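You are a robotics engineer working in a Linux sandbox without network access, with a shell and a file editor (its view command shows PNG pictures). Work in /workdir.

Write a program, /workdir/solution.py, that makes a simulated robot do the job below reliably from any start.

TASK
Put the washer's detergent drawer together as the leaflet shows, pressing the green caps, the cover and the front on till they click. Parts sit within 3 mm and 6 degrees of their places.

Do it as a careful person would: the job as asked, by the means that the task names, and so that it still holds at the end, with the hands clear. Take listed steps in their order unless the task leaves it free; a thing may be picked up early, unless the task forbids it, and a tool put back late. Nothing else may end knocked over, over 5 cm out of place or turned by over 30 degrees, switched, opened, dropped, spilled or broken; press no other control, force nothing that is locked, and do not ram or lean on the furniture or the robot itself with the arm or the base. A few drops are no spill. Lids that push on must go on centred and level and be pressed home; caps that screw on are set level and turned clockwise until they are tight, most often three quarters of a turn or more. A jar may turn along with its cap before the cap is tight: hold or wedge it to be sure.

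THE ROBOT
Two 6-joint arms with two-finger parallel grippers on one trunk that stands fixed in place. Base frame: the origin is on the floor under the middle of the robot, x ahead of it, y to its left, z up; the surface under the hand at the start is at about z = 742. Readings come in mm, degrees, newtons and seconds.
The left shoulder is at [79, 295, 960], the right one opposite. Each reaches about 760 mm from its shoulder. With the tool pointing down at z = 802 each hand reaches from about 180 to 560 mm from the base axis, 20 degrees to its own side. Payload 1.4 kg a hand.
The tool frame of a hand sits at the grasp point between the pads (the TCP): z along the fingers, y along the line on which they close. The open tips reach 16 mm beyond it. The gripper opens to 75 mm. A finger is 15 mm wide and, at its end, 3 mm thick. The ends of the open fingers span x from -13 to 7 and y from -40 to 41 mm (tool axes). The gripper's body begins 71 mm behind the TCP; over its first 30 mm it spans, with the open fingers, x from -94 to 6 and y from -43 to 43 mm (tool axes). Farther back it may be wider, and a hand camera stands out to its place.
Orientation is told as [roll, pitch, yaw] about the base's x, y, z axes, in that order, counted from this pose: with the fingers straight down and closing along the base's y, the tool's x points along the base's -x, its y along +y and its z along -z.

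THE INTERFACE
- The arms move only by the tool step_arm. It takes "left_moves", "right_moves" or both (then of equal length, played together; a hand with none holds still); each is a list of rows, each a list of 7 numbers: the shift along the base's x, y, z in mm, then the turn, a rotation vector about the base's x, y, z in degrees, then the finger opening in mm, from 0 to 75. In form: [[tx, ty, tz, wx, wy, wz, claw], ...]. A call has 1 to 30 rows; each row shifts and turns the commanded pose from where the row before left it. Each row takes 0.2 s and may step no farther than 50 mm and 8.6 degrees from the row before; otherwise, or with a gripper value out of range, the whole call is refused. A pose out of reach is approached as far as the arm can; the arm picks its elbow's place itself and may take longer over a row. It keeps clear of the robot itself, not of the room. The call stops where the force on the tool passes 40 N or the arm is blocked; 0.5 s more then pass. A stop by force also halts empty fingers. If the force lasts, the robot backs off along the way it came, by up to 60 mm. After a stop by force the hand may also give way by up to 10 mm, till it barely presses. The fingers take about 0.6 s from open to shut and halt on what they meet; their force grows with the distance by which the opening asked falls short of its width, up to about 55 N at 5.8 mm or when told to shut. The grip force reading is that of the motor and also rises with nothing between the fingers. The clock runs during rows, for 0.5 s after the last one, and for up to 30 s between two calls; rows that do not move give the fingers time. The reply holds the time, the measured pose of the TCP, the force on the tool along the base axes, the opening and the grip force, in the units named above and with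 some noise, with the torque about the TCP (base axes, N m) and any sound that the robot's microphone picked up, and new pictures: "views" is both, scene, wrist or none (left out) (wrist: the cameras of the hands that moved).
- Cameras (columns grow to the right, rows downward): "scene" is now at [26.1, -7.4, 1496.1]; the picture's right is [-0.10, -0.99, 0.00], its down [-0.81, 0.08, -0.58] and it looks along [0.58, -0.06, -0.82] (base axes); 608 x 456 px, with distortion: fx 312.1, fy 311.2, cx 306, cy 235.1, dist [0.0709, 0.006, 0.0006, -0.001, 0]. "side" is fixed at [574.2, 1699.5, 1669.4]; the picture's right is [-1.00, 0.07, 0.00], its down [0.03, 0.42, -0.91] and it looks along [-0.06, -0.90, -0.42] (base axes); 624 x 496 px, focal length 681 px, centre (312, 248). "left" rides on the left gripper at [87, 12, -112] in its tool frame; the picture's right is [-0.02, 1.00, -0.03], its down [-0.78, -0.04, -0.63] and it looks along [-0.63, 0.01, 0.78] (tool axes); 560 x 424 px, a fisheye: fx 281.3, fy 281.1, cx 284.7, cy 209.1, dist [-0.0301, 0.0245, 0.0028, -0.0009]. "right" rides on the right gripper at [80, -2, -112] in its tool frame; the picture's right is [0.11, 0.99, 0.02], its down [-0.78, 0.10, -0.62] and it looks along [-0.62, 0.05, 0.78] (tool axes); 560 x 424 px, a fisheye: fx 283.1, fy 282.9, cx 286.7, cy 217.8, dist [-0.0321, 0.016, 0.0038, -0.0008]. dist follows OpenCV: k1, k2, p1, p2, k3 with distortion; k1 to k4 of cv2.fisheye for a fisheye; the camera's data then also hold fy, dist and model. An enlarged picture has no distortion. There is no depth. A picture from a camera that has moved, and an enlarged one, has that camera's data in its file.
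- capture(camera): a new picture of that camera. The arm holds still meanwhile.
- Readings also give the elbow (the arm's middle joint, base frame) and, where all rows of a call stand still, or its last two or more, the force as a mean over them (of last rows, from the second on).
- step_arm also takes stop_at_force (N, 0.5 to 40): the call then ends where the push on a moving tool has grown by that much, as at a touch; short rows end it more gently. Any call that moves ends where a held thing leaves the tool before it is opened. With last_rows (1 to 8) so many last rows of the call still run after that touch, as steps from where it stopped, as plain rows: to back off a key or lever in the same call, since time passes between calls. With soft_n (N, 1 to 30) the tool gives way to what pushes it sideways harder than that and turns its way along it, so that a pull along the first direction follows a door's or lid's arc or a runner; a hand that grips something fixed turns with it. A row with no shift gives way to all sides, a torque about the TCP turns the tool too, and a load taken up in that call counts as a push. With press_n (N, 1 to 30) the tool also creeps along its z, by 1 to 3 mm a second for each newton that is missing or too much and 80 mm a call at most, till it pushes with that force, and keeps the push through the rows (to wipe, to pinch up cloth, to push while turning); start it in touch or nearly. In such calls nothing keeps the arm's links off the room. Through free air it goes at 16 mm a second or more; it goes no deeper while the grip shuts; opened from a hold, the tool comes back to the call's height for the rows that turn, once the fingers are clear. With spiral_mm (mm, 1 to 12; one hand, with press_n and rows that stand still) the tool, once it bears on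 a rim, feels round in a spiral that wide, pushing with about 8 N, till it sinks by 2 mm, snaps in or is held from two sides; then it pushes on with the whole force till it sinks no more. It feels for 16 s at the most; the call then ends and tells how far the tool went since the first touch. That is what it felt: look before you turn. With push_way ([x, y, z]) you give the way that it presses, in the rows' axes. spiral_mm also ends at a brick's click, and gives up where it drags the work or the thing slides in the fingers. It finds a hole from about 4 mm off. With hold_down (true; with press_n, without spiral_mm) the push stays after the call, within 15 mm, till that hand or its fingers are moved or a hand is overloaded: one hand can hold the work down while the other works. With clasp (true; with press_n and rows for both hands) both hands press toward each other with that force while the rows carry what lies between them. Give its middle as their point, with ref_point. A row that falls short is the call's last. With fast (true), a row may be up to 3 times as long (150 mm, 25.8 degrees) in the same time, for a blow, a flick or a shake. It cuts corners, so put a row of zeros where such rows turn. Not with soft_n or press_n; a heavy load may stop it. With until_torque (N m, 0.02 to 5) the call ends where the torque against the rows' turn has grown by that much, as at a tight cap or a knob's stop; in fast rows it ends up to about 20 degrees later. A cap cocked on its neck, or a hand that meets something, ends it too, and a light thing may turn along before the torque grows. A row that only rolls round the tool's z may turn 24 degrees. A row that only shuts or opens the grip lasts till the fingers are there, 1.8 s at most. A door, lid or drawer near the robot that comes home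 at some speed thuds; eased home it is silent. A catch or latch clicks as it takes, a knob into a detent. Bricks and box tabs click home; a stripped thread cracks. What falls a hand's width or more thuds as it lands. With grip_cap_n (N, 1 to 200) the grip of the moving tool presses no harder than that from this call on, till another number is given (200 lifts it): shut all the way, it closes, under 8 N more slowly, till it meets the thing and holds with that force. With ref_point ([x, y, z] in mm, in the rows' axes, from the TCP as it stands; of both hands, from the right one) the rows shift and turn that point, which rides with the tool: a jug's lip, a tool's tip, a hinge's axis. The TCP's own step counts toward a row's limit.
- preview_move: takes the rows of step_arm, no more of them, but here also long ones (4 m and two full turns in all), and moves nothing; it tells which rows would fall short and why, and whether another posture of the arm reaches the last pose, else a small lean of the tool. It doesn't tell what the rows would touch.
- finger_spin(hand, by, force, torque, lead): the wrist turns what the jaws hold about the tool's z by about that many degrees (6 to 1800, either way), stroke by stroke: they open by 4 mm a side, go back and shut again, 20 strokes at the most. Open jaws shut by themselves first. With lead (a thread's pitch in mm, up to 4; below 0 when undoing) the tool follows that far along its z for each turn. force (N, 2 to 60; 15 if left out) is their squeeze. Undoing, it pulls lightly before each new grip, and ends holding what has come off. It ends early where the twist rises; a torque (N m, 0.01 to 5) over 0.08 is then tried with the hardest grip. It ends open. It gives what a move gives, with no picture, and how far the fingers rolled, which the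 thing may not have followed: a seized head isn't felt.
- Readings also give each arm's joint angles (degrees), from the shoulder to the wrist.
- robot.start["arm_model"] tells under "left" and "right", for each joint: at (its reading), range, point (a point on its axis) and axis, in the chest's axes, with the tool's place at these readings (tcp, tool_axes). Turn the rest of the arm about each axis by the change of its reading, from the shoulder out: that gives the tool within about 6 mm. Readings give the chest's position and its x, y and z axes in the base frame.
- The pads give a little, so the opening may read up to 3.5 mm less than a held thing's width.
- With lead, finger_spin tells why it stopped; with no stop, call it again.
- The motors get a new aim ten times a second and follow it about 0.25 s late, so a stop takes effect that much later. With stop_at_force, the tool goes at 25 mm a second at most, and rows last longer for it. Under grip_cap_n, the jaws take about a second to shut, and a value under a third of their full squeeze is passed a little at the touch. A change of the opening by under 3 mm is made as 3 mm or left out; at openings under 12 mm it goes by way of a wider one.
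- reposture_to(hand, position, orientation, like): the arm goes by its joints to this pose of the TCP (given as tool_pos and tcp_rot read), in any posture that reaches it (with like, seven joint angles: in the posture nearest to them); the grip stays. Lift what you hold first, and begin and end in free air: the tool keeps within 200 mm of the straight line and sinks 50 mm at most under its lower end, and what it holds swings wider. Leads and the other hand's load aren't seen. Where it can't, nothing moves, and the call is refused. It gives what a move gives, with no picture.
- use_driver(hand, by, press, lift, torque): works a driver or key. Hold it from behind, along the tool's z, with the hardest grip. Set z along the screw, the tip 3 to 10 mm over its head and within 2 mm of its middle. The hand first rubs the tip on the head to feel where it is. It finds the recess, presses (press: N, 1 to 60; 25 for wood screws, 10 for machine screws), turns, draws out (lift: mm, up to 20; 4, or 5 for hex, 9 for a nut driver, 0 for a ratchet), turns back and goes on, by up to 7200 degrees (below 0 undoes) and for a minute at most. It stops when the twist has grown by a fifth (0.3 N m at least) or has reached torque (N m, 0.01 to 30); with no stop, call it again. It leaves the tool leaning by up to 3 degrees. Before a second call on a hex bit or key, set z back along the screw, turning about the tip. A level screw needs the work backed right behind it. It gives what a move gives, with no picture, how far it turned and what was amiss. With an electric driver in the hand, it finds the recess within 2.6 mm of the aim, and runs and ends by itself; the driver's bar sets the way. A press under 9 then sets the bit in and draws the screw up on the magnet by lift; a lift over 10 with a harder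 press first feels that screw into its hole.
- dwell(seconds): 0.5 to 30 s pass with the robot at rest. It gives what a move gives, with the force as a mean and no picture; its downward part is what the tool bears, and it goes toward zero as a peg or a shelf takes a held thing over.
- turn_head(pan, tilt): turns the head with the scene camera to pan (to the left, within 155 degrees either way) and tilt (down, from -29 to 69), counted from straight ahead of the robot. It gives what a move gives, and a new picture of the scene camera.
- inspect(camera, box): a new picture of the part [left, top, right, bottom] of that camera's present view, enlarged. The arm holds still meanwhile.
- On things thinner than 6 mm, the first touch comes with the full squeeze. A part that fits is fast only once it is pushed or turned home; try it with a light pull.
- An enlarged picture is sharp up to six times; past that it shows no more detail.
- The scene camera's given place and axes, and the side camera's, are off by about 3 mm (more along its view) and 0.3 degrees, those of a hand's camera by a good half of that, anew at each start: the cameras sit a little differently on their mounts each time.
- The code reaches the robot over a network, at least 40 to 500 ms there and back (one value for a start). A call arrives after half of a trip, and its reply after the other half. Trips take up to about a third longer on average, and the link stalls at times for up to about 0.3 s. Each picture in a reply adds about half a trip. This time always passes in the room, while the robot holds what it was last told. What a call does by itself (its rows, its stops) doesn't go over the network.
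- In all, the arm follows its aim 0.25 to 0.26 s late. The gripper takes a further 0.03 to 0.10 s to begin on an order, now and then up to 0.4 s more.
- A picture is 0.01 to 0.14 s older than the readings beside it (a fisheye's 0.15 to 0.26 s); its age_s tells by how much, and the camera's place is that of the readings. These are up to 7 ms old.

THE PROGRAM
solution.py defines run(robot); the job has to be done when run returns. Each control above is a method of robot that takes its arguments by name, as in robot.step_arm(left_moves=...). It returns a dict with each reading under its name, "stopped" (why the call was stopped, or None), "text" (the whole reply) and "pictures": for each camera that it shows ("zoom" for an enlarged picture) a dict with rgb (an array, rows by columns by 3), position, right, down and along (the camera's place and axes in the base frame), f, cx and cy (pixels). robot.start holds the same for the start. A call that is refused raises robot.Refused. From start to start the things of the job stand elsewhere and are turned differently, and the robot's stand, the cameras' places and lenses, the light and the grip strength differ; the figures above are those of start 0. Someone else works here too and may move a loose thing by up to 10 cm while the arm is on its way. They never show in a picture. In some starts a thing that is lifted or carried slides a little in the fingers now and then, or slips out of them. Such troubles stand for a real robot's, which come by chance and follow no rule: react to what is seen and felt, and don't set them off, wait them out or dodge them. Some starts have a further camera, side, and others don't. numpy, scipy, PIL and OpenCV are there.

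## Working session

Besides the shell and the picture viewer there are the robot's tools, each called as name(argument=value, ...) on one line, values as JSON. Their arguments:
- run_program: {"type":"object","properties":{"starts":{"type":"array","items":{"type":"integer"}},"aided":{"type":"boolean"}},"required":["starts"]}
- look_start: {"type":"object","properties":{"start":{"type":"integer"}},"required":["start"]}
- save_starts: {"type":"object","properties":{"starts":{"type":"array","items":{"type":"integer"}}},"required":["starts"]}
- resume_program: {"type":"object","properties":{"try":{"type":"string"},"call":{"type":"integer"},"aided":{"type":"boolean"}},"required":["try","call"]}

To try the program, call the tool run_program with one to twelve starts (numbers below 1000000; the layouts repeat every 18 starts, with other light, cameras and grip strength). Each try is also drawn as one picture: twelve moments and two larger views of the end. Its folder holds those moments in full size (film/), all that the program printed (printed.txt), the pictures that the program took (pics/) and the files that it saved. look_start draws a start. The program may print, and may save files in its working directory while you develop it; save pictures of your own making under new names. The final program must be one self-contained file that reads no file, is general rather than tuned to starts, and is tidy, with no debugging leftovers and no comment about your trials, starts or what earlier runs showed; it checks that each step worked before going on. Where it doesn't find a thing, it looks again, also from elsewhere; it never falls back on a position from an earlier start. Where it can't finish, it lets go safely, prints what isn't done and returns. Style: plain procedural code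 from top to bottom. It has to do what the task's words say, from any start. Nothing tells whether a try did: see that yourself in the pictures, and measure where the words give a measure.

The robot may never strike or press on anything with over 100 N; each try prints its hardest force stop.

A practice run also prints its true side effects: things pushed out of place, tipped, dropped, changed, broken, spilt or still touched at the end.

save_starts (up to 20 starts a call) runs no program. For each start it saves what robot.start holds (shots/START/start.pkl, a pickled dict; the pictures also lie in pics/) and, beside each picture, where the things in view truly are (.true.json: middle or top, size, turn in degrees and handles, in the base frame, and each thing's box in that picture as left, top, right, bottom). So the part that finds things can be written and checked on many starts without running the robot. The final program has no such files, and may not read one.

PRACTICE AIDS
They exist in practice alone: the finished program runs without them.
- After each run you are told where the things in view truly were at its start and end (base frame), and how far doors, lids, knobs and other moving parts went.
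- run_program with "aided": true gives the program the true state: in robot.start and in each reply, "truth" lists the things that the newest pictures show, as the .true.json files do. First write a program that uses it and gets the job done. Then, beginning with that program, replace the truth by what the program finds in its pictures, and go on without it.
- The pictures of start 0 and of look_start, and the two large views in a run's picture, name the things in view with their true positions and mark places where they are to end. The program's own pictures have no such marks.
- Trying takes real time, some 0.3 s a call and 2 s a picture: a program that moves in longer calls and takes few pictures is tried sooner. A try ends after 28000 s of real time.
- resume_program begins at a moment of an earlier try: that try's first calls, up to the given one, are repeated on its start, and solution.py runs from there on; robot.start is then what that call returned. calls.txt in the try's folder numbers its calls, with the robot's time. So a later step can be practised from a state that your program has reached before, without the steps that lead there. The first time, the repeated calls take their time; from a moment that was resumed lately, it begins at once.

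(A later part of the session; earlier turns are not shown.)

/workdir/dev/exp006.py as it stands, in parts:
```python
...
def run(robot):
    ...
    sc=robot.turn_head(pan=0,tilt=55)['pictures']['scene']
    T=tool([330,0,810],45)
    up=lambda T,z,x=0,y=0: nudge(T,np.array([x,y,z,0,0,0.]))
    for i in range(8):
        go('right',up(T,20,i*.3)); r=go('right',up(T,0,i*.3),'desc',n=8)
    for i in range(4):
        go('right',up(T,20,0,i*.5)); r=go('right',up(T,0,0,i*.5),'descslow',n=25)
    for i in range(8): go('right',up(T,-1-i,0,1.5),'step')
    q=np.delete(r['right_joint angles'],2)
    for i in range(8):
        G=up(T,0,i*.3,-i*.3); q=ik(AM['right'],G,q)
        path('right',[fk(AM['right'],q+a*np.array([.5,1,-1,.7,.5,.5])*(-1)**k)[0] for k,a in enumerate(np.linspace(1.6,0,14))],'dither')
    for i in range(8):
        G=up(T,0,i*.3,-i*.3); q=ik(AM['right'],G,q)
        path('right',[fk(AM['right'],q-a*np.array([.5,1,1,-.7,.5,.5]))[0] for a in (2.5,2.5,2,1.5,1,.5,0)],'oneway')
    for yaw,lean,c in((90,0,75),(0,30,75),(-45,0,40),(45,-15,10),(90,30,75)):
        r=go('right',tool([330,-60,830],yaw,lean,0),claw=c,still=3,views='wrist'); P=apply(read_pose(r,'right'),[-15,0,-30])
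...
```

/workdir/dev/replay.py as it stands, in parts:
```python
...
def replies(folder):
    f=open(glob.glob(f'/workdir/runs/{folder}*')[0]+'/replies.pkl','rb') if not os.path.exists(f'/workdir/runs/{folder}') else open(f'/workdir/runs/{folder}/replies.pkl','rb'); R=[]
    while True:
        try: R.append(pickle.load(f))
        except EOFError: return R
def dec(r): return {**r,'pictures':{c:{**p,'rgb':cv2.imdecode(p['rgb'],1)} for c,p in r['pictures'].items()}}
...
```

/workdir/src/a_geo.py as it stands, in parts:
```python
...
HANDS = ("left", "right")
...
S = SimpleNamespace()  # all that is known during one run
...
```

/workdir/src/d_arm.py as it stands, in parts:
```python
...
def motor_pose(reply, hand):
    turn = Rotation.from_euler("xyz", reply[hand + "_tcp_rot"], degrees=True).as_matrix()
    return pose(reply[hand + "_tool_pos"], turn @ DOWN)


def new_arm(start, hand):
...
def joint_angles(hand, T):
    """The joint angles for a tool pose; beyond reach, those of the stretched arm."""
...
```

```bash
cd /workdir/runs/009_start1 && cut -c1-250 log.txt | sed 's/  */ /g' | head -230
```

```text
[ 1 2s] > calibrate
[ 2 2s] REG ['left'] {'left': 0.96} scale 0.9750 o002_left.jpg (0.2s)
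[ 2 2s] left moved [ 0.0 0.0 0.0 -0.0 0.0 -0.0] err [ 0.0 0.0 0.0 -0.0 0.0 -0.0] mount [-1.3 -0.3 1.2 -0.1 -0.1 0.1]
[ 3 2s] REG ['right'] {'right': 0.96} scale 0.9750 o003_right.jpg (0.0s)
[ 3 2s] right moved [ 0.0 0.0 0.0 -0.0 -0.0 0.0] err [ 0.0 0.0 0.0 -0.0 -0.0 0.0] mount [-2.2 -1.3 -1.1 -0.1 -0.1 0.1]
[ 3 2s] > locate shell 8 1.5
[ 4 7s] . l 13 [-81.8 21.5 -18.2] at [150.3 520.7 950.6] lag [-0.4 -0.7 -0.5 -0.1 0.1 0.5] F [1.3 4.4 1.6] o 75.0 0.0 
[ 5 11s] . r 13 [-136.5 -96.5 -13.2] at [ 150.8 -520.5 950.8] lag [-0.9 0.5 -0.7 -0.3 -0.2 -0.4] F [ 1.3 -0.8 0.4] o 75.0 0.0 
[ 9 11s] CONFIRM shell True [0.88, 0.88, 0.88, 0.55, 0.55] [0.88, 0.89, 0.46] [535.6 -8.0 748.5 0.1 -0.2 74.2] 0.989 o009_shell.jpg (0.5s)
[ 9 11s] search shell True (19.8s)
[ 10 35s] . r 2 [ 0.9 -0.5 0.7] at [ 150.9 -520.5 951.3] lag [-0.1 0.0 -0.5 0.0 0.0 -0.1] F [ 0.7 1.3 -0.6] o 75.0 0.0 
[ 11 42s] . r 30 [325.1 475.8 -87.6] at [477.5 -43.5 866.3] lag [-1.6 -1.2 -3.1 -0.1 0.1 0.0] F [1.7 0.1 0.1] o 75.0 0.1 
[ 12 42s] REG ['right'] {'shell': 0.82} scale 0.9892 o012_shell.jpg (0.2s)
[ 12 42s] right moved [-2.8 -3.2 2.5 -2.7 1.4 1.9] err [-2.8 -3.2 2.5 -2.7 1.4 1.9]
[ 12 42s] shell [535.4 -8.0 748.4 0.1 -0.3 74.0] moved [-0.1 -0.1 -0.0 0.0 -0.1 -0.2]
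[ 12 42s] plan_watch (array([595.2, 135.6, 936.6]), array([-11.5, 49.9, 33.9, 67.1, 28.8, 40.9])) (0.1s)
[ 13 44s] . l 4 [0.0 0.0 0.0] at [149.4 520.9 950.3] lag [ 0.5 -0.9 -0.2 -0.1 0.1 0.3] F [1.3 1.9 0.5] o 75.0 0.1 
[ 14 46s] . l 2 [-0.5 0.9 0.2] at [148.9 521.1 950.4] lag [ 0.5 -0.2 -0.1 0.0 0.0 0.1] F [ 0.9 -1.4 -1.0] o 75.0 0.0 
[ 15 53s] . l 30 [ 445.8 -385.3 -13.7] at [594.7 136.2 939.3] lag [ 0.5 -0.6 -2.7 -0.1 0.0 -0.5] F [ 7.1 -0.5 2.3] o 75.0 0.1 
[ 16 53s] REG ['left'] {'shell': 0.87} scale 0.9892 o016_shell.jpg (0.2s)
[ 16 53s] left moved [ 2.5 -3.6 11.7 -1.1 -4.3 -0.1] err [ 2.5 -3.6 11.7 -1.1 -4.3 -0.1]
[ 16 53s] shell [535.7 -8.0 748.5 0.2 -0.3 73.5] moved [ 0.3 -0.0 0.0 0.0 0.1 -0.5]
[ 18 53s] REG ['left', 'right'] {'shell': 0.87, 'right': 0.96} scale 0.9939 o018_right.jpg (0.6s)
[ 18 53s] left moved [-0.3 1.4 1.0 -0.0 0.0 0.2] err [ 2.2 -2.2 12.7 -1.1 -4.3 0.1]
[ 18 53s] right moved [-0.5 0.1 0.5 0.2 -0.1 -0.4] err [-3.3 -3.1 3.0 -2.5 1.3 1.5] mount [-0.0 -0.0 0.0 0.0 -0.0 0.0]
[ 18 53s] shell [535.7 -8.1 748.4 0.2 -0.3 73.6] moved [ 0.1 -0.1 -0.0 -0.0 0.0 0.1]
[ 18 53s] > locate shell 10
[ 19 57s] . l 2 [-0.5 0.6 2.7] at [595.0 136.9 939.2] lag [-0.3 -0.7 0.1 -0.0 0.0 -0.1] F [ 1.5 -0.1 0.0] o 75.0 0.1 
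[ 20 64s] . l 30 [-444.8 383.8 10.8] at [152.4 521.3 948.1] lag [-2.5 -1.3 2.0 0.0 0.2 0.2] F [3.4 5.9 1.8] o 75.0 0.1 
[ 21 66s] . r 3 [ 1.5 1.1 22.0] at [480.7 -42.0 889.2] lag [-3.3 -1.6 -4.0 -0.3 0.4 0.0] F [7.7 4.0 0.3] o 75.0 0.1 
[ 22 73s] . r 30 [-327.5 -476.4 64.9] at [ 151.3 -520.8 949.6] lag [-1.4 0.8 0.5 0.3 0.2 -0.2] F [ 0.8 -1.2 1.3] o 75.0 0.0 
[ 23 73s] CONFIRM shell True [] [0.89, 0.88, 0.46] [538.0 -8.0 744.9 0.1 -0.3 74.2] 0.994 o023_shell.jpg (0.5s)
[ 23 73s] > survey
[ 24 76s] . l 2 [ 2.3 9.9 -0.3] at [152.2 529.4 948.8] lag [ 0.0 0.4 1.0 0.3 -0.3 -0.4] F [1.0 0.0 0.1] o 75.0 0.0 
[ 25 77s] . l 3 [-2.3 -9.8 0.3] at [149.1 519.4 949.2] lag [0.8 0.6 0.9 0.1 0.2 0.1] F [ 0.1 -0.9 -1.0] o 75.0 0.0 
[ 29 77s] CONFIRM softener cup True [0.93, 0.93, 0.93, 0.78, 0.77] [0.95, 0.95, 0.66, 0.75, 0.7] [532.2 241.3 750.0 0.2 -0.0 79.9] 0.994 o029_softenercup.jpg (0.3s)
[ 29 77s] search softener cup True (1.4s)
[ 30 77s] CONFIRM bleach cup True [0.9, 0.89, 0.89, 0.77, 0.77] [0.89, 0.89, 0.52, 0.75, 0.53] [533.2 329.0 749.2 0.2 0.0 62.9] 0.994 o030_bleachcup.jpg (0.4s)
[ 30 77s] search bleach cup True (10.5s)
[ 31 77s] CONFIRM first cap True [0.92, 0.92, 0.62, 0.61, 0.57] [0.91, 0.91] [484.4 293.2 747.3 0.0 0.1 0.9] 0.994 o031_firstcap.jpg (0.1s)
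[ 31 77s] search first cap True (1.3s)
[ 32 77s] CONFIRM second cap True [0.93, 0.61, 0.61, 0.56, 0.55] [0.92, 0.92] [449.0 333.9 746.7 0.0 0.1 0.2] 0.994 o032_secondcap.jpg (0.1s)
[ 32 77s] search second cap True (1.1s)
[ 33 77s] CONFIRM cover True [0.86, 0.86, 0.86, 0.67, 0.53] [0.87, 0.86, 0.63] [ 541.3 -203.4 749.4 -0.2 -0.1 95.9] 0.994 o033_cover.jpg (0.2s)
[ 33 77s] search cover True (8.6s)
[ 34 77s] CONFIRM sieve True [0.89, 0.89, 0.88, 0.33, 0.25] [0.88, 0.89] [449.8 222.7 748.5 0.2 -0.1 -0.0] 0.994 o034_sieve.jpg (0.2s)
[ 34 77s] search sieve True (1.0s)
[ 35 77s] CONFIRM gate True [0.9, 0.9, 0.9, 0.55, 0.55] [0.9, 0.9] [ 601.1 -214.5 744.8 0.0 -0.2 86.8] 0.994 o035_gate.jpg (0.2s)
[ 35 77s] search gate True (2.9s)
[ 36 77s] CONFIRM front True [0.77, 0.77, 0.77, 0.6, 0.59] [0.76, 0.75, 0.43] [ 645.7 -215.5 749.1 -0.3 0.1 -93.4] 0.994 o036_front.jpg (0.3s)
[ 36 77s] search front True (11.4s)
[ 36 77s] > move_shell
[ 37 77s] plan_bench right cost 39 lean 14 w 3 pick 5/23 put 4/13 end [350.0 0.0 744.9 0.0 0.0 45.0] (1.4s)
[ 37 77s] PLAN right cost 39 lean 14 w 3 pick 5/23 put 4/13 end [350.0 0.0 744.9 0.0 0.0 45.0]
[ 37 77s] > pick shell
[ 38 127s] . r 4 [0.0 0.0 0.0] at [ 151.3 -520.6 949.7] lag [-1.4 0.6 0.4 0.3 0.2 -0.2] F [ 1.8 -1.0 0.3] o 75.0 0.0 {'grip_cap_n': 200} 
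[ 39 129s] . r 2 [ 1.4 -0.6 -0.4] at [ 151.7 -520.5 949.7] lag [-0.4 -0.1 0.0 0.0 0.0 -0.1] F [-0.2 -1.4 -0.4] o 75.0 0.0 
[ 40 136s] . r 30 [355.0 479.7 -95.8] at [509.3 -43.3 856.4] lag [-8.6 18.4 -6.1 0.4 -0.1 2.7] F [-13.3 -7.3 -1.2] o 75.0 0.1 
[ 41 137s] . r 3 [-5.6 16.1 -3.7] at [503.0 -25.6 852.5] lag [-2.3 0.7 -2.2 0.1 0.2 0.4] F [-4.2 -2.5 -0.1] o 75.0 0.1 
[ 42 137s] REG ['right'] {'shell': 0.79} scale 0.9939 o042_shell.jpg (0.2s)
[ 42 137s] right moved [-2.9 -4.4 -2.0 -2.2 1.2 2.0] err [-2.9 -4.4 -2.0 -2.2 1.2 2.0]
[ 42 137s] shell [537.9 -8.0 744.9 0.1 -0.3 73.9] moved [-0.1 -0.0 -0.0 0.0 -0.0 -0.2]
[ 43 141s] . r 7 [ 2.0 5.1 -40.6] at [502.7 -20.8 807.1] lag [ 0.0 1.0 2.5 0.4 -0.0 -0.2] F [3.5 2.1 0.6] o 40.0 0.1 
[ 44 141s] REG ['right'] {'shell': 0.78} scale 0.9939 o044_shell.jpg (0.2s)
[ 44 141s] right moved [ 2.2 1.8 1.4 -0.0 -0.2 0.1] err [-1.2 -2.8 -0.9 -2.3 0.9 2.0]
[ 44 141s] shell [537.4 -8.3 744.9 0.1 -0.4 73.9] moved [-0.4 -0.3 -0.0 0.1 -0.0 -0.0]
[ 45 143s] . r 2 [-1.9 -1.8 -3.1] at [500.0 -22.5 802.0] lag [ 0.9 0.9 4.5 0.6 -0.4 -0.1] F [4.0 2.3 0.1] o 23.0 0.1 
[ 46 144s] . r 2 [ 0.8 0.1 -3.9] at [500.9 -21.9 800.1] lag [ 0.8 0.4 2.5 0.3 -0.4 -0.2] F [ 2.5 2.1 -0.4] o 23.0 0.2 
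[ 47 146s] . r 3 [ 0.2 -0.3 -12.6] at [500.5 -22.0 788.3] lag [ 1.4 0.2 1.7 0.1 -0.2 -0.1] F [1.4 1.4 0.1] o 23.0 0.0 
[ 48 148s] . r 3 [ 0.5 -0.2 -8.7] at [502.3 -21.3 784.2] lag [ 0.1 -0.7 -2.9 -0.4 0.2 -0.2] F [-3.7 -1.8 -0.1] o 23.0 0.0 
[ 49 149s] . r 2 [-0.7 -0.7 -7.3] at [501.7 -21.7 775.3] lag [ 0.1 -1.0 -1.2 -0.3 -0.0 -0.2] F [1.5 0.1 0.6] o 23.0 0.1 
[ 50 151s] . r 4 [0.0 0.0 0.0] at [501.4 -23.1 773.4] lag [ 0.4 0.4 0.7 -0.1 0.0 -0.0] F [0.0 0.7 0.5] o 2.9 35.4 {'grip_cap_n': 40} 
[ 51 154s] . r 6 [-0.2 -1.2 23.2] at [495.4 -27.4 783.2] lag [ 6.2 3.5 14.0 0.9 -1.7 -0.2] F [-0.6 -0.6 -1.9] o 2.7 35.3 
[ 52 154s] REG ['right'] {'shell': 0.85} scale 0.9939 o052_shell.jpg (0.3s)
[ 52 154s] right moved [ 0.0 0.0 0.0 0.0 0.0 -0.0] err [-1.2 -2.8 -0.6 -2.2 0.9 2.0]
[ 52 154s] shell [530.8 -14.5 753.2 1.3 1.2 73.8] moved [-0.1 -0.1 -1.5 0.0 -0.1 -0.0]
[ 52 154s] > set_down shell 30
[ 53 156s] . r 2 [-6.2 -3.5 11.2] at [491.5 -29.3 800.3] lag [ 3.9 1.9 8.1 0.7 -1.3 -0.1] F [-1.3 -1.0 -2.4] o 2.7 35.4 
[ 54 159s] . r 11 [-185.9 37.0 -4.5] at [308.1 5.7 796.9] lag [ 1.4 3.9 7.1 0.9 -1.4 -0.2] F [ 2.4 2.1 -2.9] o 2.7 35.4 
[ 55 161s] . r 2 [ 0.0 0.0 -10.0] at [309.5 9.1 793.7] lag [ 0.0 0.5 0.3 0.1 -0.8 -0.3] F [ 0.3 -1.7 -1.2] o 2.7 35.8 
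[ 56 164s] . r 12 [ 0.0 0.3 -31.8] at [309.4 10.9 773.3] lag [ 0.2 -1.0 -11.2 -0.5 -0.7 -0.4] F [-0.4 -1.2 0.4] o 2.7 35.7 {'stop_at_force': 7} !! stopped in row 10 (right hand): the force on the tool changed by as much as was asked;
[ 56 164s] lower -> 4.259666333077803
[ 56 164s] > release right 18.981806510154847
[ 57 166s] . r 4 [0.0 0.0 0.0] at [310.2 10.6 773.2] lag [-0.8 0.3 0.1 0.2 0.2 0.3] F [-0.4 -0.2 0.3] o 18.7 0.1 {'grip_cap_n': 200} 
[ 58 168s] . r 7 [ 0.8 -0.1 34.9] at [309.7 8.3 804.6] lag [ 0.5 2.5 3.6 0.9 -0.1 0.3] F [-0.6 -1.4 -1.2] o 18.7 0.1 
[ 58 168s] > locate shell 4
[ 59 171s] . r 7 [-0.5 -2.6 82.9] at [309.5 5.5 885.9] lag [0.1 2.7 5.1 0.5 0.2 0.0] F [-0.7 -0.4 -0.6] o 18.7 0.1 
[ 60 177s] . r 29 [-159.7 -528.2 59.1] at [ 150.1 -521.3 949.5] lag [-0.2 1.3 0.6 0.6 -0.8 0.1] F [0.8 0.1 1.2] o 18.7 0.0 
[ 61 177s] CONFIRM shell True [] [0.9, 0.9, 0.44] [353.4 1.7 745.2 0.2 -0.2 45.6] 0.994 o061_shell.jpg (0.4s)
[ 61 177s] > fit_part softener cup
[ 61 177s] PLAN left cost 5 lean 0 w 54 pick 2/74 put 3/64 end [293.0 26.0 748.3 0.2 -0.2 45.6]
[ 61 177s] > pick softener cup
[ 62 180s] . l 4 [0.0 0.0 0.0] at [149.2 519.5 949.2] lag [0.7 0.5 0.9 0.2 0.3 0.1] F [-1.1 -0.1 -0.4] o 75.0 0.0 {'grip_cap_n': 200} 
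[ 63 182s] . l 2 [-0.7 -0.5 -0.9] at [149.0 518.9 948.2] lag [ 0.2 0.6 1.0 0.1 -0.1 0.0] F [-0.3 1.2 0.9] o 75.0 0.0 
[ 64 189s] . l 30 [ 383.2 -278.3 -99.8] at [529.2 243.6 850.0] lag [ 3.2 -2.4 -0.6 0.1 -0.2 -0.3] F [-3.6 0.7 -0.2] o 75.0 0.0 
[ 65 190s] . l 1 [0.0 0.0 0.0] at [529.2 243.6 850.0] lag [ 3.2 -2.4 -0.6 0.1 -0.2 -0.3] F [-2.6 1.1 0.5] o 75.0 0.0 
[ 66 190s] REG ['left'] {'softener cup': 0.87} scale 0.9939 o066_softenercup.jpg (0.2s)
[ 66 190s] left moved [ 1.9 -1.3 3.1 -1.6 -4.5 1.1] err [ 1.9 -1.3 3.1 -1.6 -4.5 1.1]
[ 66 190s] softener cup [532.6 241.2 750.1 0.3 -0.0 79.9] moved [ 0.4 -0.1 0.0 0.0 0.1 0.0]
[ 67 193s] . l 4 [ -0.1 0.1 -18.3] at [531.0 242.3 830.6] lag [ 1.3 -1.0 0.5 0.2 0.1 -0.1] F [-3.7 2.1 -0.2] o 75.0 0.0 
[ 68 193s] REG ['left'] {'softener cup': 0.88} scale 0.9939 o068_softenercup.jpg (0.2s)
[ 68 193s] left moved [ 1.2 -0.4 -2.4 -0.1 -0.1 0.0] err [ 3.4 -1.8 0.1 -1.7 -4.6 1.2]
[ 68 193s] softener cup [532.1 241.3 750.3 0.3 -0.1 79.9] moved [-0.5 0.1 0.2 0.0 0.0 -0.1]
[ 69 195s] . l 2 [-1.9 0.6 -0.9] at [529.8 242.2 830.5] lag [ 0.6 -0.3 -0.3 0.1 0.1 -0.0] F [-2.7 1.1 0.1] o 75.0 0.1 
[ 70 196s] . l 2 [-0.6 0.5 -6.3] at [529.9 242.3 825.4] lag [-0.2 0.2 -1.5 0.1 0.3 0.0] F [-0.1 -0.2 1.4] o 75.0 0.0 
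[ 71 198s] . l 3 [ -0.8 0.5 -13.0] at [528.5 243.4 813.7] lag [ 0.4 -0.4 -2.8 0.2 0.1 -0.0] F [1.4 0.7 0.4] o 75.0 0.0 
[ 72 200s] . l 3 [ 0.1 -0.2 -9.2] at [529.3 243.0 803.0] lag [-0.3 -0.2 -1.3 0.2 0.0 -0.1] F [-0.9 -0.4 0.5] o 75.0 0.1 
[ 73 201s] . l 2 [-0.5 0.1 -3.4] at [528.3 243.4 798.7] lag [ 0.2 -0.6 -0.4 0.2 -0.1 -0.1] F [0.5 0.3 1.2] o 75.0 0.1 
[ 74 204s] . l 4 [0.0 0.0 0.0] at [528.3 243.4 798.4] lag [ 0.2 -0.6 -0.1 0.2 -0.2 0.0] F [0.0 0.4 1.0] o 53.3 35.5 {'grip_cap_n': 40} 
[ 75 206s] . l 6 [ 0.2 0.1 24.4] at [526.8 243.4 815.7] lag [ 1.9 -0.5 7.0 0.0 -0.7 -0.1] F [ 2.6 -0.3 -1.7] o 53.3 35.5 
[ 76 206s] REG ['left'] {'softener cup': 0.88} scale 0.9939 o076_softenercup.jpg (0.2s)
[ 76 206s] left moved [0.0 0.0 0.0 0.0 0.0 0.0] err [ 3.5 -1.8 -0.2 -1.7 -4.6 1.2]
[ 76 206s] softener cup [529.4 242.2 766.5 1.2 -0.1 80.0] moved [ 0.4 0.1 -0.7 -0.1 0.1 -0.2]
[ 76 206s] > insert softener cup
[ 77 209s] . l 6 [-1.1 0.3 62.1] at [524.6 243.2 880.6] lag [ 3.1 0.0 4.1 -0.1 -0.5 0.1] F [-9.3 2.4 -2.6] o 53.3 35.6 
[ 78 213s] . l 14 [-232.1 -209.7 -0.1] at [295.7 33.0 882.7] lag [-0.1 0.5 1.9 -0.4 -0.6 0.0] F [ 1.6 -1.1 -0.1] o 53.3 35.0 
[ 79 214s] . l 2 [ -0.1 0.1 -10.0] at [295.3 33.1 875.3] lag [ 0.2 0.5 -0.7 0.0 -0.3 0.0] F [ 0.3 0.5 -0.1] o 53.3 35.4 
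[ 79 214s] plan_watch (array([ 279.5, -197.1, 917.7]), array([ 11.4, -40.3, 143.2, 30.4, -25.9, -22.3])) (0.7s)
[ 80 218s] . r 4 [0.0 0.0 0.0] at [ 150.4 -520.6 949.6] lag [-0.5 0.6 0.5 0.5 -0.9 0.0] F [ 0.8 -0.6 0.1] o 75.0 0.1 
[ 81 219s] . r 2 [ 0.5 -0.6 -0.5] at [ 150.6 -521.0 949.5] lag [-0.2 0.4 0.1 0.3 -0.4 0.0] F [ 0.5 -0.4 0.3] o 75.0 0.0 
[ 82 224s] . r 23 [129.7 325.9 -27.8] at [ 279.0 -197.1 921.6] lag [1.1 2.4 0.3 0.2 0.0 1.3] F [ 0.9 -1.0 1.1] o 75.0 0.0 
[ 84 224s] REG ['right', 'left'] {'shell': 0.86, 'softener cup': 0.84} scale 0.9939 o084_softenercup.jpg (0.6s)
[ 84 224s] right moved [ 1.0 4.7 -3.2 -0.1 -0.4 -0.5] err [ 0.4 2.3 -7.4 -2.2 0.7 0.2]
[ 84 224s] left moved [-9.3 -5.9 1.8 -0.9 -0.4 -0.3] err [-12.0 -14.0 1.4 -4.8 -2.7 0.8]
[ 84 224s] shell [354.2 1.5 745.2 0.4 -0.1 45.1] moved [ 0.9 -0.2 0.0 0.1 0.2 -0.5]
[ 84 224s] softener cup [283.8 18.7 827.9 -1.1 0.6 45.1] moved [ 0.0 0.2 -0.3 -0.6 -0.2 0.1] VS SEAT [-12.5 2.6 79.3 -1.5 0.7 0.0]
[ 85 229s] . l 6 [ 9.7 6.2 -32.7] at [304.3 38.7 842.9] lag [ 0.9 1.1 -1.0 0.1 -0.3 0.1] F [-0.3 -0.7 0.6] o 53.3 34.7 
[ 86 230s] . l 2 [ 0.5 0.6 -4.4] at [304.8 39.2 837.8] lag [ 0.8 1.2 -0.3 0.1 -0.5 0.2] F [-0.5 -0.2 0.2] o 53.3 35.7 
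[ 87 232s] . l 2 [ 0.1 0.3 -2.7] at [306.0 38.7 835.4] lag [-0.2 2.0 -0.7 0.1 -0.2 0.4] F [ 1.1 -0.7 1.9] o 53.3 35.8 
[ 88 233s] . l 2 [-0.7 0.6 -2.1] at [304.6 40.2 832.2] lag [ 0.5 1.1 0.4 0.0 -0.1 0.2] F [ 0.9 -0.8 -0.3] o 53.3 36.2 
[ 90 233s] REG ['right', 'left'] {'shell': 0.85, 'softener cup': 0.86} scale 0.9939 o090_softenercup.jpg (0.6s)
[ 90 233s] right moved [ 0.2 0.2 0.4 -0.1 0.0 -0.0] err [ 0.6 2.5 -7.0 -2.3 0.7 0.2]
[ 90 233s] left moved [-1.3 -0.0 0.2 0.3 -0.1 -0.2] err [-12.2 -14.3 1.2 -4.4 -3.0 0.6]
[ 90 233s] shell [354.6 1.5 745.1 0.4 -0.0 45.2] moved [ 0.4 0.0 -0.1 -0.1 0.1 0.1]
[ 90 233s] softener cup [292.5 27.2 784.1 0.9 -0.8 45.1] moved [-0.1 -0.1 0.5 0.5 0.3 -0.1] VS SEAT [-0.7 2.3 35.5 0.5 -0.8 -0.1]
[ 91 236s] . l 2 [ 1.8 -0.0 7.6] at [304.2 41.1 836.4] lag [ 2.7 0.2 3.9 -0.3 -0.4 0.4] F [-1.1 -1.8 -1.8] o 53.3 35.9 
[ 92 238s] . l 2 [ 1.5 -0.7 -1.5] at [305.3 41.7 836.4] lag [ 3.1 -1.0 2.4 -0.6 -0.5 0.4] F [-2.1 0.0 -0.8] o 53.3 35.6 
[ 93 239s] . l 2 [ 0.8 -1.0 -3.1] at [307.4 38.4 835.6] lag [ 1.7 1.2 0.0 -0.1 -0.2 0.2] F [-1.0 0.6 0.2] o 53.3 35.7 
[ 94 241s] . l 2 [-0.6 1.1 -3.5] at [307.0 40.2 831.6] lag [ 1.5 0.6 0.5 -0.2 -0.3 0.1] F [-1.4 0.8 -0.1] o 53.3 35.5 
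[ 96 241s] REG ['right', 'left'] {'shell': 0.88, 'softener cup': 0.88} scale 0.9939 o096_softenercup.jpg (0.5s)
[ 96 241s] right moved [-0.1 -0.0 -0.0 0.0 -0.0 -0.0] err [ 0.5 2.5 -7.0 -2.3 0.7 0.2]
[ 96 241s] left moved [ 0.2 -0.2 0.2 -0.1 -0.0 0.0] err [-11.8 -14.6 1.6 -4.5 -3.0 0.7]
[ 96 241s] shell [354.6 1.5 745.1 0.4 -0.0 45.2] moved [ 0.0 0.0 -0.0 0.0 0.0 -0.0]
[ 96 241s] softener cup [295.1 26.1 784.0 0.4 -0.0 45.4] moved [ 0.0 -0.0 -0.0 -0.0 0.0 -0.0] VS SEAT [ 0.4 -0.3 35.4 -0.1 0.0 0.2]
[ 97 244s] . l 2 [-0.5 0.2 -3.4] at [307.4 39.9 829.5] lag [ 0.6 1.1 -0.8 -0.2 -0.3 -0.0] F [-1.0 0.7 0.1] o 53.3 35.9 
[ 98 246s] . l 2 [-0.7 0.3 -3.9] at [307.0 39.0 826.9] lag [ 0.3 2.3 -2.2 0.1 -0.0 0.1] F [-0.3 -0.2 1.8] o 53.3 35.7 
[ 99 250s] . l 14 [ -0.9 1.3 -36.9] at [305.8 40.7 796.6] lag [ 0.7 1.9 -8.8 0.3 0.0 0.3] F [ 0.5 0.4 -0.2] o 53.3 35.0 {'stop_at_force': 7} !! stopped in row 14 (left hand): the force on the tool changed by as much as was asked; the c
[ 99 250s] lower -> 0.4074030777903772
[101 250s] REG ['right', 'left'] {'shell': 0.87, 'softener cup': 0.83} scale 0.9939 o101_softenercup.jpg (0.5s)
[101 250s] right moved [ 0.1 0.1 0.2 -0.1 0.0 -0.0] err [ 0.6 2.6 -6.9 -2.4 0.7 0.2]
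[101 250s] left moved [ 0.3 0.6 0.3 0.2 -0.1 0.1] err [-11.3 -14.4 1.9 -4.2 -3.1 0.7]
[101 250s] shell [354.5 1.4 745.0 0.4 0.0 44.9] moved [-0.1 -0.1 -0.1 -0.1 0.0 -0.2]
[101 250s] softener cup [294.2 26.4 749.0 0.4 0.2 45.2] moved [-0.7 -0.0 0.3 0.1 -0.4 -0.1] VS SEAT [-0.2 0.1 0.5 -0.1 0.2 0.3]
[101 250s] > release left 64
[102 254s] . l 4 [0.0 0.0 0.0] at [306.0 40.8 796.5] lag [-0.2 -0.1 0.1 -0.1 0.1 0.0] F [-0.4 0.9 0.0] o 64.3 0.0 {'grip_cap_n': 200} 
[103 256s] . l 7 [ 0.9 1.6 34.9] at [306.1 42.4 828.2] lag [ 0.6 -0.1 3.3 -0.3 -0.4 0.1] F [-0.1 0.4 -0.6] o 64.3 0.1 
[105 256s] REG ['right', 'left'] {'shell': 0.84, 'softener cup': 0.88} scale 0.9939 o105_softenercup.jpg (0.7s)
[105 256s] right moved [ 0.2 0.4 0.3 -0.0 -0.0 -0.0] err [ 0.8 2.9 -6.6 -2.5 0.7 0.2]
[105 256s] left moved [-0.3 -1.3 -0.3 -0.1 -0.1 -0.1] err [-11.7 -15.3 1.5 -4.3 -3.2 0.7]
[105 256s] shell [354.7 1.6 745.2 0.4 0.1 44.9] moved [ 0.2 0.2 0.2 -0.0 -0.0 -0.0]
[105 256s] softener cup [294.2 26.6 748.9 0.5 0.3 45.0] moved [-0.0 0.2 -0.1 0.1 0.1 -0.2] VS SEAT [-0.3 0.3 0.3 0.1 0.2 0.1]
[105 256s] > fit_part bleach cup
[105 256s] PLAN left cost 5 lean 0 w 54 pick 1/74 put 4/64 end [333.7 65.6 748.6 0.4 0.1 44.9]
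[105 256s] > pick bleach cup
[106 260s] . l 4 [0.0 0.0 0.0] at [306.1 41.5 830.5] lag [ 0.6 0.8 1.0 0.2 -0.1 0.1] F [ 0.2 -1.2 -0.2] o 75.0 0.0 {'grip_cap_n': 200} 
[107 262s] . l 3 [-0.6 -1.0 16.2] at [305.4 42.4 845.4] lag [ 0.8 -1.1 2.4 -0.1 -0.1 0.1] F [ 0.0 0.0 -1.8] o 75.0 0.1 
[108 269s] . l 30 [193.3 215.1 5.6] at [500.9 255.8 855.6] lag [26.3 71.2 -7.2 1.9 -0.1 33.9] F [11.5 -1.7 0.7] o 75.0 0.1 
[109 272s] . l 9 [27.7 70.6 -5.0] at [528.4 326.8 849.4] lag [-1.2 0.2 -1.0 0.1 -0.0 0.2] F [-3.5 -0.5 -0.9] o 75.0 0.0 
[110 272s] REG ['left'] {'bleach cup': 0.92} scale 0.9939 o110_bleachcup.jpg (0.1s)
[110 272s] left moved [ 5.9 1.3 -6.9 1.0 -0.6 -0.1] err [12.0 3.3 -5.9 0.7 -4.9 1.0]
[110 272s] bleach cup [532.9 329.0 749.3 0.2 0.0 63.0] moved [-0.3 -0.1 0.1 -0.0 -0.0 0.1]
[111 274s] . l 3 [-6.6 -1.4 -9.7] at [520.9 326.7 836.7] lag [-0.3 -1.1 1.9 -0.2 -0.5 0.4] F [-1.8 0.3 -0.2] o 75.0 0.1 
[112 274s] REG ['left'] {'bleach cup': 0.91} scale 0.9939 o112_bleachcup.jpg (0.1s)
[112 274s] left moved [-1.2 -0.1 0.9 -0.2 -0.3 -0.0] err [10.6 3.4 -5.4 0.6 -5.2 0.9]
[112 274s] bleach cup [533.4 329.0 749.3 0.3 0.0 63.0] moved [ 0.6 0.0 -0.0 0.0 0.1 -0.0]
[113 276s] . l 2 [ 2.0 -0.7 -3.2] at [522.7 326.1 834.7] lag [-0.1 -1.2 0.7 -0.3 -0.0 0.4] F [ 1.9 -0.1 1.1] o 75.0 0.0 
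[114 278s] . l 2 [ 0.2 -0.3 -6.2] at [522.8 325.5 830.4] lag [ 0.0 -0.9 -1.2 -0.1 0.1 0.2] F [1.8 0.4 0.2] o 75.0 0.0 
[115 280s] . l 3 [ 0.2 0.1 -13.4] at [523.9 325.5 817.7] lag [-0.9 -0.9 -1.8 0.1 0.1 0.1] F [-0.1 -0.3 1.1] o 75.0 0.0 
[116 281s] . l 3 [-0.5 0.1 -8.9] at [523.2 324.7 808.3] lag [-0.7 0.0 -1.4 0.2 0.2 -0.1] F [11.1 1.8 -0.6] o 75.0 0.0 
[117 283s] . l 2 [-0.1 0.6 -4.0] at [523.6 326.2 804.3] lag [-1.2 -0.9 -1.4 0.1 0.2 -0.3] F [-15.0 -2.4 -0.1] o 75.0 0.0 
[118 285s] . l 4 [0.0 0.0 0.0] at [523.8 325.7 803.3] lag [-1.4 -0.4 -0.4 -0.0 0.1 -0.1] F [-1.7 -0.2 0.1] o 53.3 34.8 {'grip_cap_n': 40} 
[119 287s] . l 6 [ 0.3 -0.3 24.0] at [523.1 325.1 821.7] lag [-0.4 -0.1 5.3 0.2 -0.3 -0.2] F [-4.0 0.1 -0.2] o 53.3 35.3 
[120 287s] REG ['left'] {'bleach cup': 0.85} scale 0.9939 o120_bleachcup.jpg (0.1s)
[120 287s] left moved [ 0.0 0.0 0.0 -0.0 0.0 0.0] err [10.5 3.3 -5.6 0.6 -5.2 0.9]
[120 287s] bleach cup [532.2 327.7 766.5 1.3 0.4 63.3] moved [ 1.1 0.3 -0.2 -0.5 0.2 -0.2]
[120 287s] > insert bleach cup
[121 290s] . l 6 [ 0.3 0.1 63.8] at [523.6 325.3 859.4] lag [-0.6 -0.2 31.4 -0.1 0.5 -0.1] F [-3.9 -0.1 -0.5] o 53.3 35.4 !! left hand out of reach, approached as far as the arm can: row 3 (row 3: joint 4 at its end (1 is at the shoulder); s
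[122 294s] . l 16 [-192.3 -250.2 -4.0] at [330.3 76.3 851.9] lag [ 0.4 -1.4 34.8 -0.3 -0.2 0.2] F [ 2.2 -1.2 0.1] o 53.1 34.5 
[123 295s] . l 2 [ -0.0 0.0 -10.0] at [331.6 74.9 846.9] lag [-0.9 -0.0 29.8 0.1 0.4 0.1] F [-1.3 1.1 0.0] o 53.1 35.3 
[123 295s] SETBACK insert the left hand did not arrive
[123 295s] Traceback (most recent call last):
 File "solution.py", line 1327, in run
 else: _run(robot)
 ~~~~^^^^^^^
 File "solution.py", line 1231, in run
 fit_part(name)
 ~~~~~~~~^^^^^^
 File "solution.py", line 1281, in g
 try: r = f(*a, **k)
 ~^^^^^^^^^
 File "solution.py", line 1210, in fit_part
 insert(name, plan)
 ~~~~~~^^^^^^^^^^^^
 File "solution.py", line 1281, in g
 try: r = f(*a, **k)
 ~^^^^^^^^^
 File "solution.py", line 1181, in insert
 travel(hand, aloft(hand, goal(), 80))
 ~~~~~~^^^^^^^^^^^^^^^^^^^^^^^^^^^^^^^
 File "solution.py", line 670, in travel
 raise Setback(f"the {hand} hand did not arrive")
<run_path>.Setback: the left hand did not arrive

[123 295s] END cpu 70s wall 365s
```

```bash
cd /workdir/runs/009_start1 && grep -o '!!.*' log.txt
```

```text
!! stopped in row 10 (right hand): the force on the tool changed by as much as was asked; the commanded pose now lies on the row's line, as far along as the tool got
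!! stopped in row 14 (left hand): the force on the tool changed by as much as was asked; the commanded pose now lies on the row's line, as far along as the tool got
!! left hand out of reach, approached as far as the arm can: row 3 (row 3: joint 4 at its end (1 is at the shoulder); short by 5.0 mm and 0.0 degrees)
```

View /workdir/runs/009_start1/o096_softenercup.jpg

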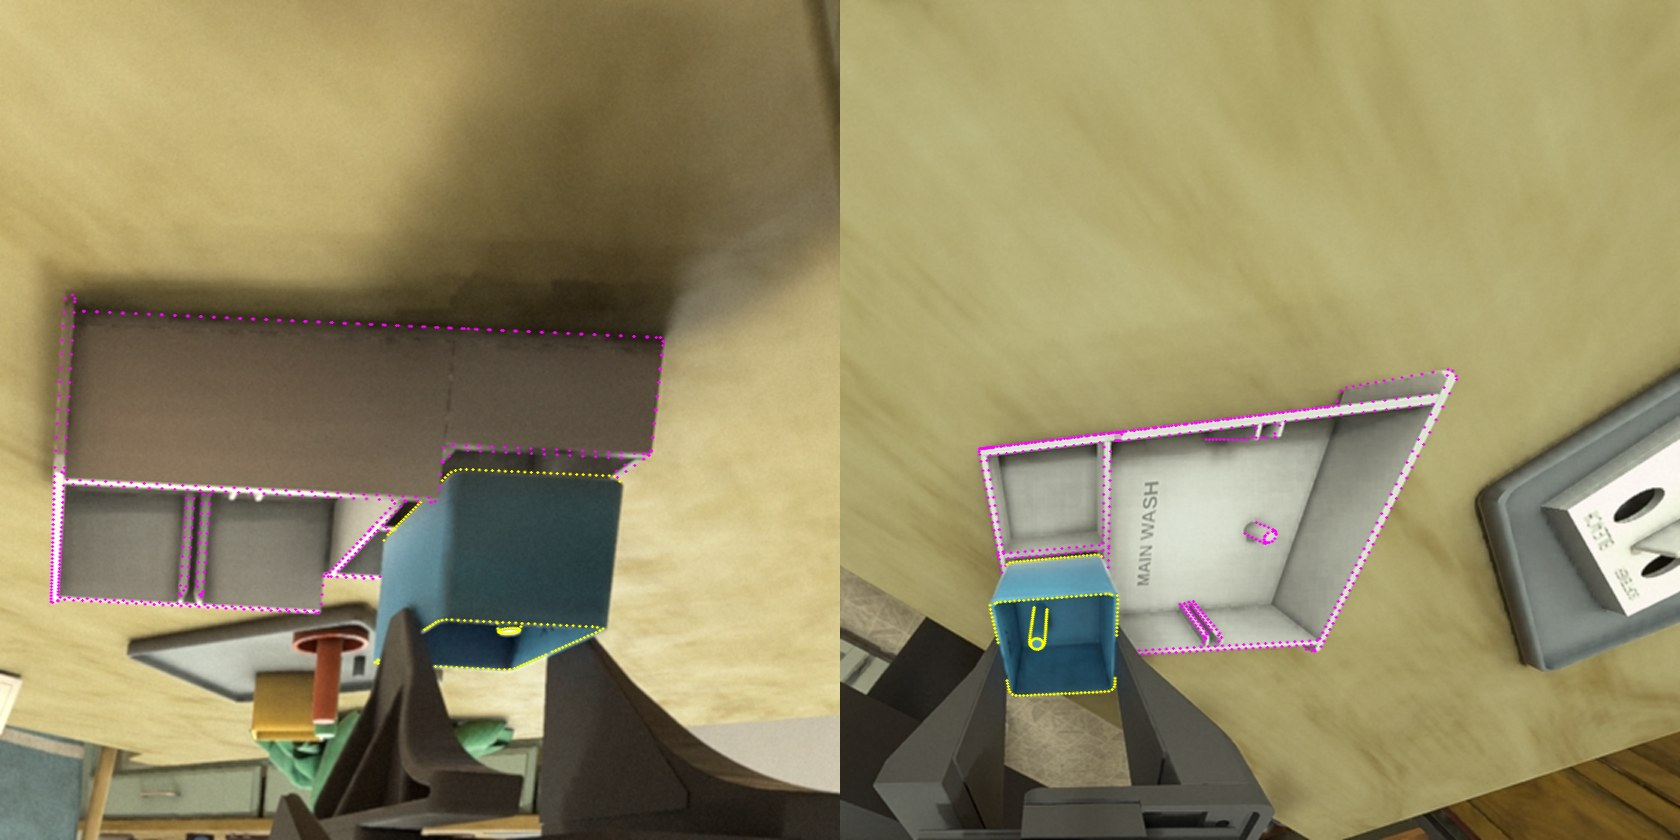

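```bash
cd /workdir/dev && python3 - <<'E'
from replay import *
R=replies('009'); st=dec(R[0][2]); S.arms={h:new_arm(st,h) for h in HANDS}
print(S.arms['left'].links,S.arms['left'].tool,S.arms['left'].base,S.arms['right'].tool)
for i in (0,15,64,74,77,100,109,118,119,121):
    r=R[i][2]; print(i,np.delete(r['left_joint angles'],2),joint_angles('left',motor_pose(r,'left')))
for i in (11,50,82):
    r=R[i][2]; print(i,np.delete(r['right_joint angles'],2),joint_angles('right',motor_pose(r,'right')))
print(R[121][2]['stopped'],R[99][2]['stopped']); print(R[100][2].keys()); print(R[100][2]['text']); print(R[100][2]['truth'][:2])
E
```

```text
(263.9776126871368, 252.2303312450745, 74.0070053510498) [ 44.0   0.0 166.4] [ 59.9 300.0 960.1] [ 44.0   0.0 166.3]
0 [-42.3   4.1 103.0  72.3  90.7 -42.0] [42.3  4.1 89.2 86.0 -0.7 42.0]
15 [ 11.5  49.5  47.8  53.4  61.5 -40.5] [-11.5  49.6  33.9  67.3  28.5  40.5]
64 [ 12.1  50.8  61.3  68.3  89.9 -87.7] [-12.1  50.8  47.5  82.1   0.1  87.7]
74 [ 12.5  59.4  57.6  68.4  90.7 -88.8] [-12.5  59.5  43.6  82.3  -0.7  88.8]
77 [ 12.6  57.2  43.1  86.2  90.7 -88.8] [-12.6  57.4  28.9 100.2  -0.7  88.8]Traceback (most recent call last):
  File "<stdin>", line 5, in <module>
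KeyError: 'left_joint angles'
```

```bash
cd /workdir/dev && python3 - <<'E'
from replay import *
R=replies('009'); st=dec(R[0][2]); S.arms={h:new_arm(st,h) for h in HANDS}
for i in (109,118,119,121):
    r=R[i][2]; print(i,np.delete(r['left_joint angles'],2),joint_angles('left',motor_pose(r,'left')))
for i in (11,50,82):
    r=R[i][2]; print(i,np.delete(r['right_joint angles'],2),joint_angles('right',motor_pose(r,'right')))
print(R[121][2]['stopped'],R[99][2]['stopped']); print(R[100][2].keys()); print(R[100][2]['text']); print(R[100][2]['truth'][:2])
E
```

```text
109 [-7.3 65.3 34.5 84.5 90.9 54.2] [  7.3  65.5  20.3  98.5  -0.9 -54.2]
118 [-7.5 65.7 44.5 75.3 90.4 54.7] [  7.5  65.8  30.5  89.1  -0.4 -54.8]
119 [-7.4 65.7 40.5 79.8 90.4 54.7] [  7.4  65.8  26.4  93.7  -0.4 -54.8]
121 [-7.4 65.5 32.1 87.8 90.4 54.7] [  7.4  65.5  18.4 101.5  -0.4 -54.8]
11 [31.6 45.3 67.0 49.6 90.0  0.1] [31.6 45.3 53.2 63.4  0.0  0.1]
50 [ 31.7  63.1  54.9  49.0  79.5 -38.9] [ 31.7  63.1  41.2  62.7 -10.6 -38.9]
82 [ 11.3 -43.2 158.3  15.4  64.5 -19.4] [ 11.2 -43.1 144.6  29.1 -25.5 -19.5]
None stopped in row 14 (left hand): the force on the tool changed by as much as was asked; the commanded pose now lies on the row's line, as far along as the tool got
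dict_keys(['stopped', 'text', '1.87 times; it has an f, cx and cy of its own', 'truth', 'pictures'])
1.87 times; it has an f, cx and cy of its own
[{'name': 'detergent drawer shell', 'centre': [357.0, -1.0, 766.0], 'size': [128.0, 182.0, 50.0], 'yaw': 45.0, 'tilt': 0, 'foot_top_z': [741.0, 791.0]}, {'name': 'softener cup', 'centre': [296.0, 24.0, 768.0], 'size': [57.0, 54.0, 46.0], 'yaw': 45.0, 'tilt': 0, 'foot_top_z': [745.0, 791.0]}]
```

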